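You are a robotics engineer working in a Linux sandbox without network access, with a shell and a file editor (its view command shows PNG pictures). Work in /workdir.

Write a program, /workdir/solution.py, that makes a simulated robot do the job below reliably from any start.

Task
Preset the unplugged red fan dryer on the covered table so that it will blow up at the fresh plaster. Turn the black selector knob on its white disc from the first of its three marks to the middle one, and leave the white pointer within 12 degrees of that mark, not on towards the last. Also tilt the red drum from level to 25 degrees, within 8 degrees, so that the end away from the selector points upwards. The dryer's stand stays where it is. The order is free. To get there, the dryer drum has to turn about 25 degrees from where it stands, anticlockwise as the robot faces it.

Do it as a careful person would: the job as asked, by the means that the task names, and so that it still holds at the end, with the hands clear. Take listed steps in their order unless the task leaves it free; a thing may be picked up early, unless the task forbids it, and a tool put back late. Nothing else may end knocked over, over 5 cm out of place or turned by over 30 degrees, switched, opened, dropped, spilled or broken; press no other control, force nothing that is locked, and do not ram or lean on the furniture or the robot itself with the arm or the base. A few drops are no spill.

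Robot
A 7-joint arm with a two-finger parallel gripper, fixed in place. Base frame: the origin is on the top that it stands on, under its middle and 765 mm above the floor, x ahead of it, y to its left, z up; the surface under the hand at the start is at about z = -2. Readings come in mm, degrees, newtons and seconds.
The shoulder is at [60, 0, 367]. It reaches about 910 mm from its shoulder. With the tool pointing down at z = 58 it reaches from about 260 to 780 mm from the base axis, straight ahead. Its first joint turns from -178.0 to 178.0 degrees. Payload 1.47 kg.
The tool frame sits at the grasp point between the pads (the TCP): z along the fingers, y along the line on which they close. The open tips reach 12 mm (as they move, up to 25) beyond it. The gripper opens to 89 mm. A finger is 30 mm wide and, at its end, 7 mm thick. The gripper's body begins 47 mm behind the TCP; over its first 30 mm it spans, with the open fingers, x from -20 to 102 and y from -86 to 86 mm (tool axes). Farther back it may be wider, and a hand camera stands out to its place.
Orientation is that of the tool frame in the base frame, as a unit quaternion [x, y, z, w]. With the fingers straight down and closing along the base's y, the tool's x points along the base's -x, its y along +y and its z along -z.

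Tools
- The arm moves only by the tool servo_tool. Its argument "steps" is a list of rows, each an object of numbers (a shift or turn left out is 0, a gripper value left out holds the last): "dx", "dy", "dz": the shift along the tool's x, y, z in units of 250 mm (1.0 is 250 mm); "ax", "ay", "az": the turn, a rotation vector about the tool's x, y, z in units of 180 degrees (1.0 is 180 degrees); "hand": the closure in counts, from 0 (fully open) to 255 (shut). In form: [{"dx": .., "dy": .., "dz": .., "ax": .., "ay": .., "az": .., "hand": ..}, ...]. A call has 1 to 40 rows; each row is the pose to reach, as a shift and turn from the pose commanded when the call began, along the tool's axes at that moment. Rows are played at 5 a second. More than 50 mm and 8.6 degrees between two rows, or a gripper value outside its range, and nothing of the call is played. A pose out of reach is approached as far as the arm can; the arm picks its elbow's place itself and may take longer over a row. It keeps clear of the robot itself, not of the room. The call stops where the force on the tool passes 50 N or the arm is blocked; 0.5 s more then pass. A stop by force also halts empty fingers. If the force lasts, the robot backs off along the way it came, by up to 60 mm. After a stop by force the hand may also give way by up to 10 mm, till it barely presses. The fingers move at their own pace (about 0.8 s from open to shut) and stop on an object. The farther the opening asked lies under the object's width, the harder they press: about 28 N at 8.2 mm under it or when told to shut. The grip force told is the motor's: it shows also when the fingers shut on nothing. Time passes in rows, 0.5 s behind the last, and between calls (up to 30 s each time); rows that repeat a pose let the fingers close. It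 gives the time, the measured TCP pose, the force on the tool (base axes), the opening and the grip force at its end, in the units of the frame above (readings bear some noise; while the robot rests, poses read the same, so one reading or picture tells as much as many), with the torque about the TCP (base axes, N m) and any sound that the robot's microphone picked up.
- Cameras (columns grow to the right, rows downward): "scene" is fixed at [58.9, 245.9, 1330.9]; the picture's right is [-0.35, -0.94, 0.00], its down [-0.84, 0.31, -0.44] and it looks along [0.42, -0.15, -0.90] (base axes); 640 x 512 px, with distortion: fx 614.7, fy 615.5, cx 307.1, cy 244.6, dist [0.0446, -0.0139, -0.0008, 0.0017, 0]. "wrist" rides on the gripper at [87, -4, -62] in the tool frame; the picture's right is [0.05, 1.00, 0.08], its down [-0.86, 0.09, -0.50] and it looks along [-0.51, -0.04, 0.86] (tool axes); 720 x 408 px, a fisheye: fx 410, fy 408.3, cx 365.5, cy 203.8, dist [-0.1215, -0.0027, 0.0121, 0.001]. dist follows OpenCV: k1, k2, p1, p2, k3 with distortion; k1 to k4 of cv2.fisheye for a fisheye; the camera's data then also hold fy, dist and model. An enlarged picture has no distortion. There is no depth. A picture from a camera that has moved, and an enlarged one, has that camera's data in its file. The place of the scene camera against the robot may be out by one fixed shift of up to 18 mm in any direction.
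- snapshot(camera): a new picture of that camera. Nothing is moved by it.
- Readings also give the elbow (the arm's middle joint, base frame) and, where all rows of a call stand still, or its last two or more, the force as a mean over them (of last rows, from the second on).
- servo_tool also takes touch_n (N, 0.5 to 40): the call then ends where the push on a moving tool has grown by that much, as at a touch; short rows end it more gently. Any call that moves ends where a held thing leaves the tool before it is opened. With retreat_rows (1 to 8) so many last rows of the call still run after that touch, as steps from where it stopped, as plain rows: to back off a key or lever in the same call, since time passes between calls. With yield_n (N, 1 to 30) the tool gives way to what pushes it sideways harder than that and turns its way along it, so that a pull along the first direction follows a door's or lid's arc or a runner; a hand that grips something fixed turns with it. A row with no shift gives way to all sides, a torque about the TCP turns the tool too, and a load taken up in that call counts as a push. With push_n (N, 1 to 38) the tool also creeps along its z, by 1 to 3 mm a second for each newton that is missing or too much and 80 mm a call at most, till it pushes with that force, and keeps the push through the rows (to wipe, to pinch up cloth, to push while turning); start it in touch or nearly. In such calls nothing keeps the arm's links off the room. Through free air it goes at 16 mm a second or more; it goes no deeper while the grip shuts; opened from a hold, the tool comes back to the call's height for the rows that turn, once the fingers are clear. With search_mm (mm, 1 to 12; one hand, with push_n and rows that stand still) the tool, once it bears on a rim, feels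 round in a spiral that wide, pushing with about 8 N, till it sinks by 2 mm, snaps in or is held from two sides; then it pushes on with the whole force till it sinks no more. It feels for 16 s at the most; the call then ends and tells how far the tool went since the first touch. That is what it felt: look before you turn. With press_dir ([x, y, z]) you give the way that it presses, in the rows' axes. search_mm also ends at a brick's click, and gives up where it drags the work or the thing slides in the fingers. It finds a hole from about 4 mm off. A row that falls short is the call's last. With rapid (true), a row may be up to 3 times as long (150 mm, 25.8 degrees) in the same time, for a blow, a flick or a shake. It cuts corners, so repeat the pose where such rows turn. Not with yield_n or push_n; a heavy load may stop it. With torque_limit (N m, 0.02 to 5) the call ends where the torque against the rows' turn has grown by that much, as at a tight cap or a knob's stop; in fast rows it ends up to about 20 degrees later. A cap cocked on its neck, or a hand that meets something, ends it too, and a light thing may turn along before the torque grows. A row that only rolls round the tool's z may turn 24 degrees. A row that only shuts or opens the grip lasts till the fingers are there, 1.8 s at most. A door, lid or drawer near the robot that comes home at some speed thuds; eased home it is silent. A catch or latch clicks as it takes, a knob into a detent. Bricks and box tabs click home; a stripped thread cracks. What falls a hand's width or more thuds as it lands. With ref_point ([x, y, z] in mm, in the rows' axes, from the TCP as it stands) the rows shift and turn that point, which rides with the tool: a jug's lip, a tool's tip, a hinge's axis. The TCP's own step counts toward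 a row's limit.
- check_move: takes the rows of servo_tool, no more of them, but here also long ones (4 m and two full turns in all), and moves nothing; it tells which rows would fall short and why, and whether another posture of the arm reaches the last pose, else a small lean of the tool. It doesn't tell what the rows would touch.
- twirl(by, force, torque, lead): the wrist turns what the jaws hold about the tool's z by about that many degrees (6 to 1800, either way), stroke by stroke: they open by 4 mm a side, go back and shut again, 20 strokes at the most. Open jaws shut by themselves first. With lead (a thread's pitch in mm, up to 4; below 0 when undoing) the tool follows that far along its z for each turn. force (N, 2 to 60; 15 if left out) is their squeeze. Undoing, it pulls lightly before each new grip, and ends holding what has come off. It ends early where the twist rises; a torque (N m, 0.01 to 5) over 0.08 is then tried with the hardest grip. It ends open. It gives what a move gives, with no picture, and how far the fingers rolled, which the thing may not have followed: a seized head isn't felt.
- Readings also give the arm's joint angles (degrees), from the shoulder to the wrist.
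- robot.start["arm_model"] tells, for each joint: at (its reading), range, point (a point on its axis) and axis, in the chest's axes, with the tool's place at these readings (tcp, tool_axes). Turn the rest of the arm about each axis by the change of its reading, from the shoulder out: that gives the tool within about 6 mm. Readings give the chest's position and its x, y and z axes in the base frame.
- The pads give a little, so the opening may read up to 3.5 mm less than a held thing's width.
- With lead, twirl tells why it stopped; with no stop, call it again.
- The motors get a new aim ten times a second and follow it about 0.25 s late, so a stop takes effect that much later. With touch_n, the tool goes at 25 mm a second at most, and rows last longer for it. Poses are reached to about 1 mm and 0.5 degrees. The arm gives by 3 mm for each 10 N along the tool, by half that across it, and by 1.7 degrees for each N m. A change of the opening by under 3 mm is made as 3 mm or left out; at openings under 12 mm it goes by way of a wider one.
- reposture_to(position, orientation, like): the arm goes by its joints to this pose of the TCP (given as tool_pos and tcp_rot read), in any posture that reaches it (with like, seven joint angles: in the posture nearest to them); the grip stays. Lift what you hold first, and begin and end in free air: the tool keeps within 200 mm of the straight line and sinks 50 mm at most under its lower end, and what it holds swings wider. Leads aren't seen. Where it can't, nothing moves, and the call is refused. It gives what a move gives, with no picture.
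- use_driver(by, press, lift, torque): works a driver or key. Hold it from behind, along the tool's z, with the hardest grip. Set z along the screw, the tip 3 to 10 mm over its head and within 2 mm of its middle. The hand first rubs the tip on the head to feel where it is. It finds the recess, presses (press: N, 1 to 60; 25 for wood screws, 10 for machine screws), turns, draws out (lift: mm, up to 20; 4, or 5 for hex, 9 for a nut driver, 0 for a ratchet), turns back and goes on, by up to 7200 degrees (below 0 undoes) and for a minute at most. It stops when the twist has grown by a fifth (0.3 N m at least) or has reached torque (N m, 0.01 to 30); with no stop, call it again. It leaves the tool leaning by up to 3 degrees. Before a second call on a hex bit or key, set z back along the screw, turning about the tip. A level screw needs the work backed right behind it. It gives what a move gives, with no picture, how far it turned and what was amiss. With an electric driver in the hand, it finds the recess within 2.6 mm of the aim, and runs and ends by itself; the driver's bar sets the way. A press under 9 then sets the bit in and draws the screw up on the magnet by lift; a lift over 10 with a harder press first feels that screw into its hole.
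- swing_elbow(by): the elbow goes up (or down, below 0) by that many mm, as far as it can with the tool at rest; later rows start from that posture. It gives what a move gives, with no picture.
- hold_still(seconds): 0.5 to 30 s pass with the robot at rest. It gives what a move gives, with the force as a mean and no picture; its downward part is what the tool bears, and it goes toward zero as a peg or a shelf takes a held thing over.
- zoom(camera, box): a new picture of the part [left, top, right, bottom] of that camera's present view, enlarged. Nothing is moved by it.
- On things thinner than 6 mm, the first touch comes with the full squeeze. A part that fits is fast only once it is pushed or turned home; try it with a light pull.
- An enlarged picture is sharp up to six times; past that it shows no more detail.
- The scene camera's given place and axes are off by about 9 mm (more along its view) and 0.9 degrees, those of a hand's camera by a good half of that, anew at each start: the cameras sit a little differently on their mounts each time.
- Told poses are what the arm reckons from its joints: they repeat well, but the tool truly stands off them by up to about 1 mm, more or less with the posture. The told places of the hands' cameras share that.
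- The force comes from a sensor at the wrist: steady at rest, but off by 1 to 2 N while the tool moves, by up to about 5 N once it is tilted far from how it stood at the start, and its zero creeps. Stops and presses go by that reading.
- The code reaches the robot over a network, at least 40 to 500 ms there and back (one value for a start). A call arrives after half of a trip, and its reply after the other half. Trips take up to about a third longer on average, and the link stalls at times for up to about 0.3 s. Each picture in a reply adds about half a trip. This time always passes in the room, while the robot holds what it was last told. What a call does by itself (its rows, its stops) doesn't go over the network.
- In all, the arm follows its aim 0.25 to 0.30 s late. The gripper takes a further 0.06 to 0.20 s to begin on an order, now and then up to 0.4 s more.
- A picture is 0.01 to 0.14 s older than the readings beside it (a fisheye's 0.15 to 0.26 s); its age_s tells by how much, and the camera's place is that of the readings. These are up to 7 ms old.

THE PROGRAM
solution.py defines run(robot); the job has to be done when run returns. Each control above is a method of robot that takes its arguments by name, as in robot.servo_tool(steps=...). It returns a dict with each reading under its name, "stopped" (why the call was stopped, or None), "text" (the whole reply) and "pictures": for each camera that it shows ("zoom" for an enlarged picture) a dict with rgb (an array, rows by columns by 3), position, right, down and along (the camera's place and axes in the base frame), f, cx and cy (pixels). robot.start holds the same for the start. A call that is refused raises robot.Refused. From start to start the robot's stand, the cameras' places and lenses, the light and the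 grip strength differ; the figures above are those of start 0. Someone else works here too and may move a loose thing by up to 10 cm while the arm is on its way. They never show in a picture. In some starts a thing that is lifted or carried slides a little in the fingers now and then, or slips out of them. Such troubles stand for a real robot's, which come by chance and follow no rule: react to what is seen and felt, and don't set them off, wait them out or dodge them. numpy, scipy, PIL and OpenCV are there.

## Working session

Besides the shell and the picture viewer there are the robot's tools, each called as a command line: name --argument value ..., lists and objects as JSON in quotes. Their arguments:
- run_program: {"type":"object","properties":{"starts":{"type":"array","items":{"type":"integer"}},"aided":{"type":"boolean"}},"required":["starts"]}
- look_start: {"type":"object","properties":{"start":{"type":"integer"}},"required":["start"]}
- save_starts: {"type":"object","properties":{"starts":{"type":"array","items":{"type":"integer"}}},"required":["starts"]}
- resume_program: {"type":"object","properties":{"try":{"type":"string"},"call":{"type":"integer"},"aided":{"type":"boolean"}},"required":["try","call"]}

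Start 0 reads:
time: 0.0
tool_pos: [326.5, -13.6, 589.6]
tcp_rot: [0.0, 1.0, 0.0, 0.0]
ft_force: [0.0, 0.0, 0.0]
wrist_torque: [0.0, 0.0, 0.0]
gripper_width: 88.8
grasp_force: 0.0
joint angles: [89.2, -53.6, -32.5, 96.4, -33.0, 127.4, -133.0]
elbow: [84.8, -210.1, 575.9]
chest position: [-0.1, -0.1, 367.0]
chest axes: [[1.0, 0.0, 0.0], [0.0, 1.0, 0.0], [0.0, 0.0, 1.0]]
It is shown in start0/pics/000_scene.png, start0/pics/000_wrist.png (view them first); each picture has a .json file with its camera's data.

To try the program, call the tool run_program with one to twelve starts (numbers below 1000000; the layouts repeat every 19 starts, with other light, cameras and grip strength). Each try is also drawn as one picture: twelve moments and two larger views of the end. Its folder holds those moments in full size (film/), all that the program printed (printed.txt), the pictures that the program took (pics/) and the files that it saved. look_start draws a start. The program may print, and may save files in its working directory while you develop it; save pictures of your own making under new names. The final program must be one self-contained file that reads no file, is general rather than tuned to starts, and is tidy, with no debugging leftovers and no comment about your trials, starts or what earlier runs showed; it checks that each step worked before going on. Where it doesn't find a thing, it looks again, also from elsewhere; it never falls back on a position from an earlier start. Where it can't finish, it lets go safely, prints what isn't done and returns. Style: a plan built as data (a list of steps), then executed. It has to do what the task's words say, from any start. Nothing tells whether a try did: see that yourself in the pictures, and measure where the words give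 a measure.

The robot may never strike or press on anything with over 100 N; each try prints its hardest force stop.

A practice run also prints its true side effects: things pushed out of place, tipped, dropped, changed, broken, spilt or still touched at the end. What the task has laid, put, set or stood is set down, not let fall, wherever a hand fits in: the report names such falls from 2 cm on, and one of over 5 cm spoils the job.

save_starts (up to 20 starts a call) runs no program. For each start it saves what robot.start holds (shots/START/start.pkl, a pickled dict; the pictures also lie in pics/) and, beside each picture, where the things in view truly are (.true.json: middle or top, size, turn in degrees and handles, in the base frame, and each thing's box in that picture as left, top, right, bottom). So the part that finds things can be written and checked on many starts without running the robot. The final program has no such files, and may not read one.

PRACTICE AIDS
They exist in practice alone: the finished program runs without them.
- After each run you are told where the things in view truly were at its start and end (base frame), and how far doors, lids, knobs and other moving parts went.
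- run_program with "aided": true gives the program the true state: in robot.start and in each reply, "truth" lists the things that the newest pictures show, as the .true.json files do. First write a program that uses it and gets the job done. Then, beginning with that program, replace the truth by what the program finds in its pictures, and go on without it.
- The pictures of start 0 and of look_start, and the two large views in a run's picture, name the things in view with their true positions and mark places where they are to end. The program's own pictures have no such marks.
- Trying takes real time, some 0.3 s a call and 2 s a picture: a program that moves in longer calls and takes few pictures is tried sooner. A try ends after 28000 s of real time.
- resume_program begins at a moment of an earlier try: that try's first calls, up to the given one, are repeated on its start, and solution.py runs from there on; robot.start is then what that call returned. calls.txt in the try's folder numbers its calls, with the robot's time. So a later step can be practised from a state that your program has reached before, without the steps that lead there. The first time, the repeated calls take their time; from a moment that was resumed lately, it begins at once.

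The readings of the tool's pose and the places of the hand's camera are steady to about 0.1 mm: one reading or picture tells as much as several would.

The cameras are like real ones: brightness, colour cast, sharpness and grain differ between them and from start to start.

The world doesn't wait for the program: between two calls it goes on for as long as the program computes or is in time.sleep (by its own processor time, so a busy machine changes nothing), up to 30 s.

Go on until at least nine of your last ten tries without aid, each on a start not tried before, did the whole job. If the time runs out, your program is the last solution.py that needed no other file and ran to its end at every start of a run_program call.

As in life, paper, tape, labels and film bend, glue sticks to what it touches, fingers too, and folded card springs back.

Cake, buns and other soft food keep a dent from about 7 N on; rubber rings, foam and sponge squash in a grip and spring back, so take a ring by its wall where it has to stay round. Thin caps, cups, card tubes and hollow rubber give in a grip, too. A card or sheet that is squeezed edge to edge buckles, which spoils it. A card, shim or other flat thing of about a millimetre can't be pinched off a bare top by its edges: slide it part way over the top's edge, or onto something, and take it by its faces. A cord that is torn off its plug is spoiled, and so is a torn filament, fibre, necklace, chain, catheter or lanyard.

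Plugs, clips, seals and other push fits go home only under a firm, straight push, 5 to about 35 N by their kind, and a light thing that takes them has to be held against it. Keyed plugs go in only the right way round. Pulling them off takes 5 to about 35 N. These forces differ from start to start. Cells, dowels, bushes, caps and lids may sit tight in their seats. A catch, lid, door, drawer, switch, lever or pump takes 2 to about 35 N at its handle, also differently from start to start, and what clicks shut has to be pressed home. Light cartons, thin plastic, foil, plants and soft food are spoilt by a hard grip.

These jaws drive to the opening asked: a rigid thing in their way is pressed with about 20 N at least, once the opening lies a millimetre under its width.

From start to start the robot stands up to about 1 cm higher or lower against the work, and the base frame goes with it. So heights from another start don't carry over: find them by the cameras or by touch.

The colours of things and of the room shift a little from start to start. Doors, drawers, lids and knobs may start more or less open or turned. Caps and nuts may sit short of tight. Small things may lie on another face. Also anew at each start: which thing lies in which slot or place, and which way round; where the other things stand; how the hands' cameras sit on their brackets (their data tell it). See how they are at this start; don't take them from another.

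```bash
cd /workdir && ls -laR . | head -50 && cat start0/pics/*.json
```

```text
.:
total 16
drwxr-xr-x  4 agent agent 4096 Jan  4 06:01 .
drwxr-xr-x 22 root  root  4096 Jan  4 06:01 ..
drwxr-xr-x  2 agent agent 4096 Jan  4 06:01 pics
drwxr-xr-x  3 agent agent 4096 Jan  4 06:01 start0

./pics:
total 8
drwxr-xr-x 2 agent agent 4096 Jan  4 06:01 .
drwxr-xr-x 4 agent agent 4096 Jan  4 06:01 ..

./start0:
total 12
drwxr-xr-x 3 agent agent 4096 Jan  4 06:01 .
drwxr-xr-x 4 agent agent 4096 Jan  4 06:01 ..
drwxr-xr-x 2 agent agent 4096 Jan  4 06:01 pics

./start0/pics:
total 824
drwxr-xr-x 2 agent agent   4096 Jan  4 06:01 .
drwxr-xr-x 3 agent agent   4096 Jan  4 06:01 ..
-rw-r--r-- 1 agent agent    274 Jan  1  1970 000_scene.json
-rw-r--r-- 1 agent agent 405706 Jan  1  1970 000_scene.png
-rw-r--r-- 1 agent agent    272 Jan  1  1970 000_wrist.json
-rw-r--r-- 1 agent agent 416740 Jan  1  1970 000_wrist.png
{"position": [58.9, 245.9, 1330.9], "right": [-0.3493, -0.937, 0.0], "down": [-0.8399, 0.3131, -0.4434], "along": [0.4155, -0.1549, -0.8963], "f": 614.7, "cx": 307.1, "cy": 244.6, "fy": 615.5, "dist": [0.0446, -0.0139, -0.0008, 0.0017, 0], "model": "radial", "age_s": 0.095}{"position": [239.3, -17.7, 651.9], "right": [-0.054, 0.9954, -0.0787], "down": [0.8606, 0.0865, 0.5019], "along": [0.5064, -0.0406, -0.8613], "f": 410.0, "cx": 365.5, "cy": 203.8, "fy": 408.3, "dist": [-0.1215, -0.0027, 0.0121, 0.001], "model": "fisheye", "age_s": 0.229}
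```

View /workdir/start0/pics/000_scene.png

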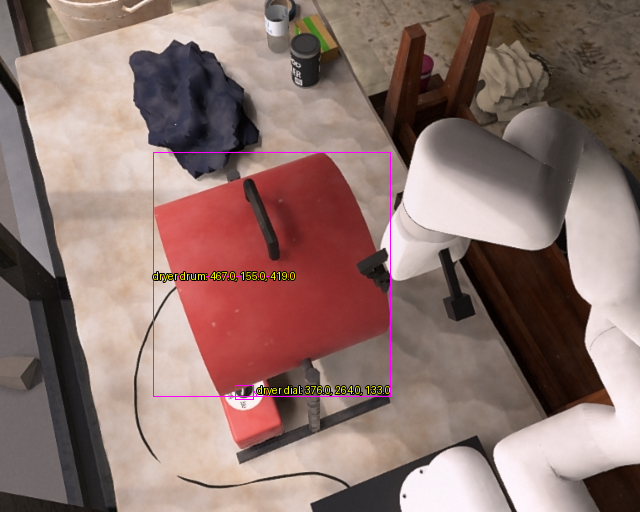

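View /workdir/start0/pics/000_wrist.png

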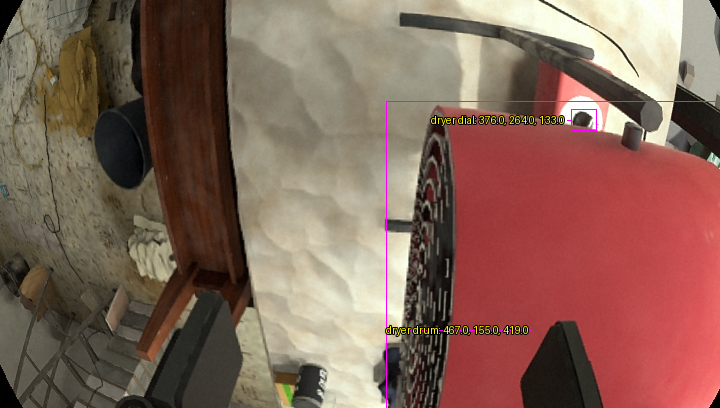

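save_starts --starts '[0,1,2,3,4,5,6,7,8,9,10,11,12,13,14,15,16,17,18]'

```text
shots/0: start.pkl, pics/000_scene.true.json, pics/000_wrist.true.json
shots/1: start.pkl, pics/000_scene.true.json, pics/000_wrist.true.json
shots/2: start.pkl, pics/000_scene.true.json, pics/000_wrist.true.json
shots/3: start.pkl, pics/000_scene.true.json, pics/000_wrist.true.json
shots/4: start.pkl, pics/000_scene.true.json, pics/000_wrist.true.json
shots/5: start.pkl, pics/000_scene.true.json, pics/000_wrist.true.json
shots/6: start.pkl, pics/000_scene.true.json, pics/000_wrist.true.json
shots/7: start.pkl, pics/000_scene.true.json, pics/000_wrist.true.json
shots/8: start.pkl, pics/000_scene.true.json, pics/000_wrist.true.json
shots/9: start.pkl, pics/000_scene.true.json, pics/000_wrist.true.json
shots/10: start.pkl, pics/000_scene.true.json, pics/000_wrist.true.json
shots/11: start.pkl, pics/000_scene.true.json, pics/000_wrist.true.json
shots/12: start.pkl, pics/000_scene.true.json, pics/000_wrist.true.json
shots/13: start.pkl, pics/000_scene.true.json, pics/000_wrist.true.json
shots/14: start.pkl, pics/000_scene.true.json, pics/000_wrist.true.json
shots/15: start.pkl, pics/000_scene.true.json, pics/000_wrist.true.json
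shots/16: start.pkl, pics/000_scene.true.json, pics/000_wrist.true.json
shots/17: start.pkl, pics/000_scene.true.json, pics/000_wrist.true.json
shots/18: start.pkl, pics/000_scene.true.json, pics/000_wrist.true.json
```

look_start --start 1

```text
time: 0.0
tool_pos: [324.6, 34.5, 589.3]
tcp_rot: [0.0, 1.0, -0.001, 0.0]
ft_force: [0.0, 0.0, 0.0]
wrist_torque: [0.0, 0.0, 0.0]
gripper_width: 88.7
grasp_force: 0.1
joint angles: [72.9, -41.9, -29.9, 98.8, -22.1, 117.4, -140.8]
elbow: [37.0, -162.0, 615.0]
chest position: [0.0, -0.1, 367.0]
chest axes: [[1.0, 0.0, 0.0], [0.0, 1.0, 0.0], [0.0, 0.0, 1.0]]
pictures: runs/002_start1/pics/000_scene.png, runs/002_start1/pics/000_wrist.png
```

```bash
cd /workdir && ls -R shots/0 runs && cat shots/0/pics/*.true.json && python3 -c "
import pickle
s=pickle.load(open('shots/0/start.pkl','rb'))
for k,v in s.items():
    if k=='pictures':
        for c,p in v.items():
            print(c,{a:(b if a!='rgb' else b.shape) for a,b in p.items()})
    else: print(k,v)
"; python3 -V; nproc; python3 -c "import cv2,scipy,numpy;print(cv2.__version__,scipy.__version__,numpy.__version__)"; pip list 2>/dev/null | head -50
```

```text
runs:
002_start1

runs/002_start1:
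pics

runs/002_start1/pics:
000_scene.json
000_scene.png
000_wrist.json
000_wrist.png

shots/0:
pics
start.pkl

shots/0/pics:
000_scene.json
000_scene.png
000_scene.true.json
000_wrist.json
000_wrist.png
000_wrist.true.json
{"time_s": 0.0, "things": [{"name": "dryer dial", "centre": [376.0, 264.0, 133.0], "handles": [[376.0, 264.0, 141.0]], "moves": "turns", "axis": [0.0, 0.0, -1.0], "pivot": [376.0, 264.0, 123.0], "now": 0.0, "shut_open": [0.0, 140.0], "box": [235, 385, 253, 399]}, {"name": "dryer drum", "centre": [467.0, 155.0, 419.0], "handles": [[467.0, 155.0, 618.0]], "moves": "turns", "axis": [-1.0, -0.01, 0.0], "pivot": [467.0, 155.0, 418.0], "now": 0.0, "shut_open": [0.0, 40.0], "box": [153, 152, 390, 396]}]}{"time_s": 0.0, "things": [{"name": "dryer dial", "centre": [376.0, 264.0, 133.0], "handles": [[376.0, 264.0, 141.0]], "moves": "turns", "axis": [0.0, 0.0, -1.0], "pivot": [376.0, 264.0, 123.0], "now": 0.0, "shut_open": [0.0, 140.0], "box": [571, 109, 596, 130]}, {"name": "dryer drum", "centre": [467.0, 155.0, 419.0], "handles": [[467.0, 155.0, 618.0]], "moves": "turns", "axis": [-1.0, -0.01, 0.0], "pivot": [467.0, 155.0, 418.0], "now": 0.0, "shut_open": [0.0, 40.0], "box": [386, 101, 767, 560]}]}stopped None
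text time: 0.0
tool_pos: [326.5, -13.6, 589.6]
tcp_rot: [0.0, 1.0, 0.0, 0.0]
ft_force: [0.0, 0.0, 0.0]
wrist_torque: [0.0, 0.0, 0.0]
gripper_width: 88.8
grasp_force: 0.0
joint angles: [89.2, -53.6, -32.5, 96.4, -33.0, 127.4, -133.0]
elbow: [84.8, -210.1, 575.9]
chest position: [-0.1, -0.1, 367.0]
chest axes: [[1.0, 0.0, 0.0], [0.0, 1.0, 0.0], [0.0, 0.0, 1.0]]
time 0.0
tool_pos [326.5, -13.6, 589.6]
tcp_rot [0.0, 1.0, 0.0, 0.0]
ft_force [0.0, 0.0, 0.0]
wrist_torque [0.0, 0.0, 0.0]
gripper_width 88.8
grasp_force 0.0
joint angles [89.2, -53.6, -32.5, 96.4, -33.0, 127.4, -133.0]
elbow [84.8, -210.1, 575.9]
chest position [-0.1, -0.1, 367.0]
chest axes [[1.0, 0.0, 0.0], [0.0, 1.0, 0.0], [0.0, 0.0, 1.0]]
scene {'position': array([  58.9,  245.9, 1330.9]), 'right': array([-0.3493, -0.937 ,  0.    ]), 'down': array([-0.8399,  0.3131, -0.4434]), 'along': array([ 0.4155, -0.1549, -0.8963]), 'f': 614.7, 'cx': 307.1, 'cy': 244.6, 'fy': 615.5, 'dist': array([ 0.0446, -0.0139, -0.0008,  0.0017,  0.    ]), 'model': 'radial', 'age_s': 0.095, 'rgb': (512, 640, 3)}
wrist {'position': array([239.3, -17.7, 651.9]), 'right': array([-0.054 ,  0.9954, -0.0787]), 'down': array([0.8606, 0.0865, 0.5019]), 'along': array([ 0.5064, -0.0406, -0.8613]), 'f': 410.0, 'cx': 365.5, 'cy': 203.8, 'fy': 408.3, 'dist': array([-0.1215, -0.0027,  0.0121,  0.001 ]), 'model': 'fisheye', 'age_s': 0.229, 'rgb': (408, 720, 3)}
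arm_model {'at': [89.21, -53.62, -32.5, 96.44, -33.01, 127.44, -133.04], 'range': [[-175.0, 175.0], [-116.0, 118.0], [-175.0, 175.0], [-3.0, 181.0], [-175.0, 175.0], [-95.0, 178.0], [-175.0, 175.0]], 'point': [[60.0, 0.0, 0.0], [60.0, 0.0, 0.0], [56.8, -235.9, 173.8], [85.3, -210.0, 209.5], [274.8, -69.1, 469.4], [274.8, -69.1, 469.4], [326.7, -13.5, 372.4]], 'axis': [[0.0, 0.0, 1.0], [-0.9999, 0.0138, 0.0], [-0.0111, -0.805, 0.5931], [-0.8389, 0.3303, 0.4326], [0.5419, 0.58, 0.6082], [-0.7308, 0.6826, 0.0002], [0.0001, 0.0004, -1.0]], 'slides': [False, False, False, False, False, False, False], 'tcp': [326.7, -13.4, 222.6], 'tool_axes': [[-1.0, 0.0001, -0.0001], [0.0001, 1.0, 0.0004], [0.0001, 0.0004, -1.0]]}
Python 3.13.15
2
4.12.0 1.16.1 2.3.5
```

```bash
cd /workdir && mkdir -p dev && python3 -c "
import pickle, numpy as np, cv2
ims=[];ws=[]
for i in range(19):
    s=pickle.load(open(f'shots/{i}/start.pkl','rb'))
    a=s['pictures']['scene']['rgb'].copy(); cv2.putText(a,str(i),(10,30),0,1,(255,255,0),2); ims.append(a)
    a=s['pictures']['wrist']['rgb'].copy(); cv2.putText(a,str(i),(10,30),0,1,(255,255,0),2); ws.append(a)
ims.append(ims[0]*0); ws.append(ws[0]*0)
for n,(a,b) in enumerate([(0,9),(9,18)]):
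    m=np.vstack([np.hstack(ims[a+3*r:a+3*r+3]) for r in range(3)])
    cv2.imwrite(f'dev/scenes{n}.png',m[...,::-1])
m=np.vstack([np.hstack(ws[3*r:3*r+3]) for r in range(4)])
cv2.imwrite('dev/wrists.png',m[...,::-1])
"
```

```text
(no output)
```

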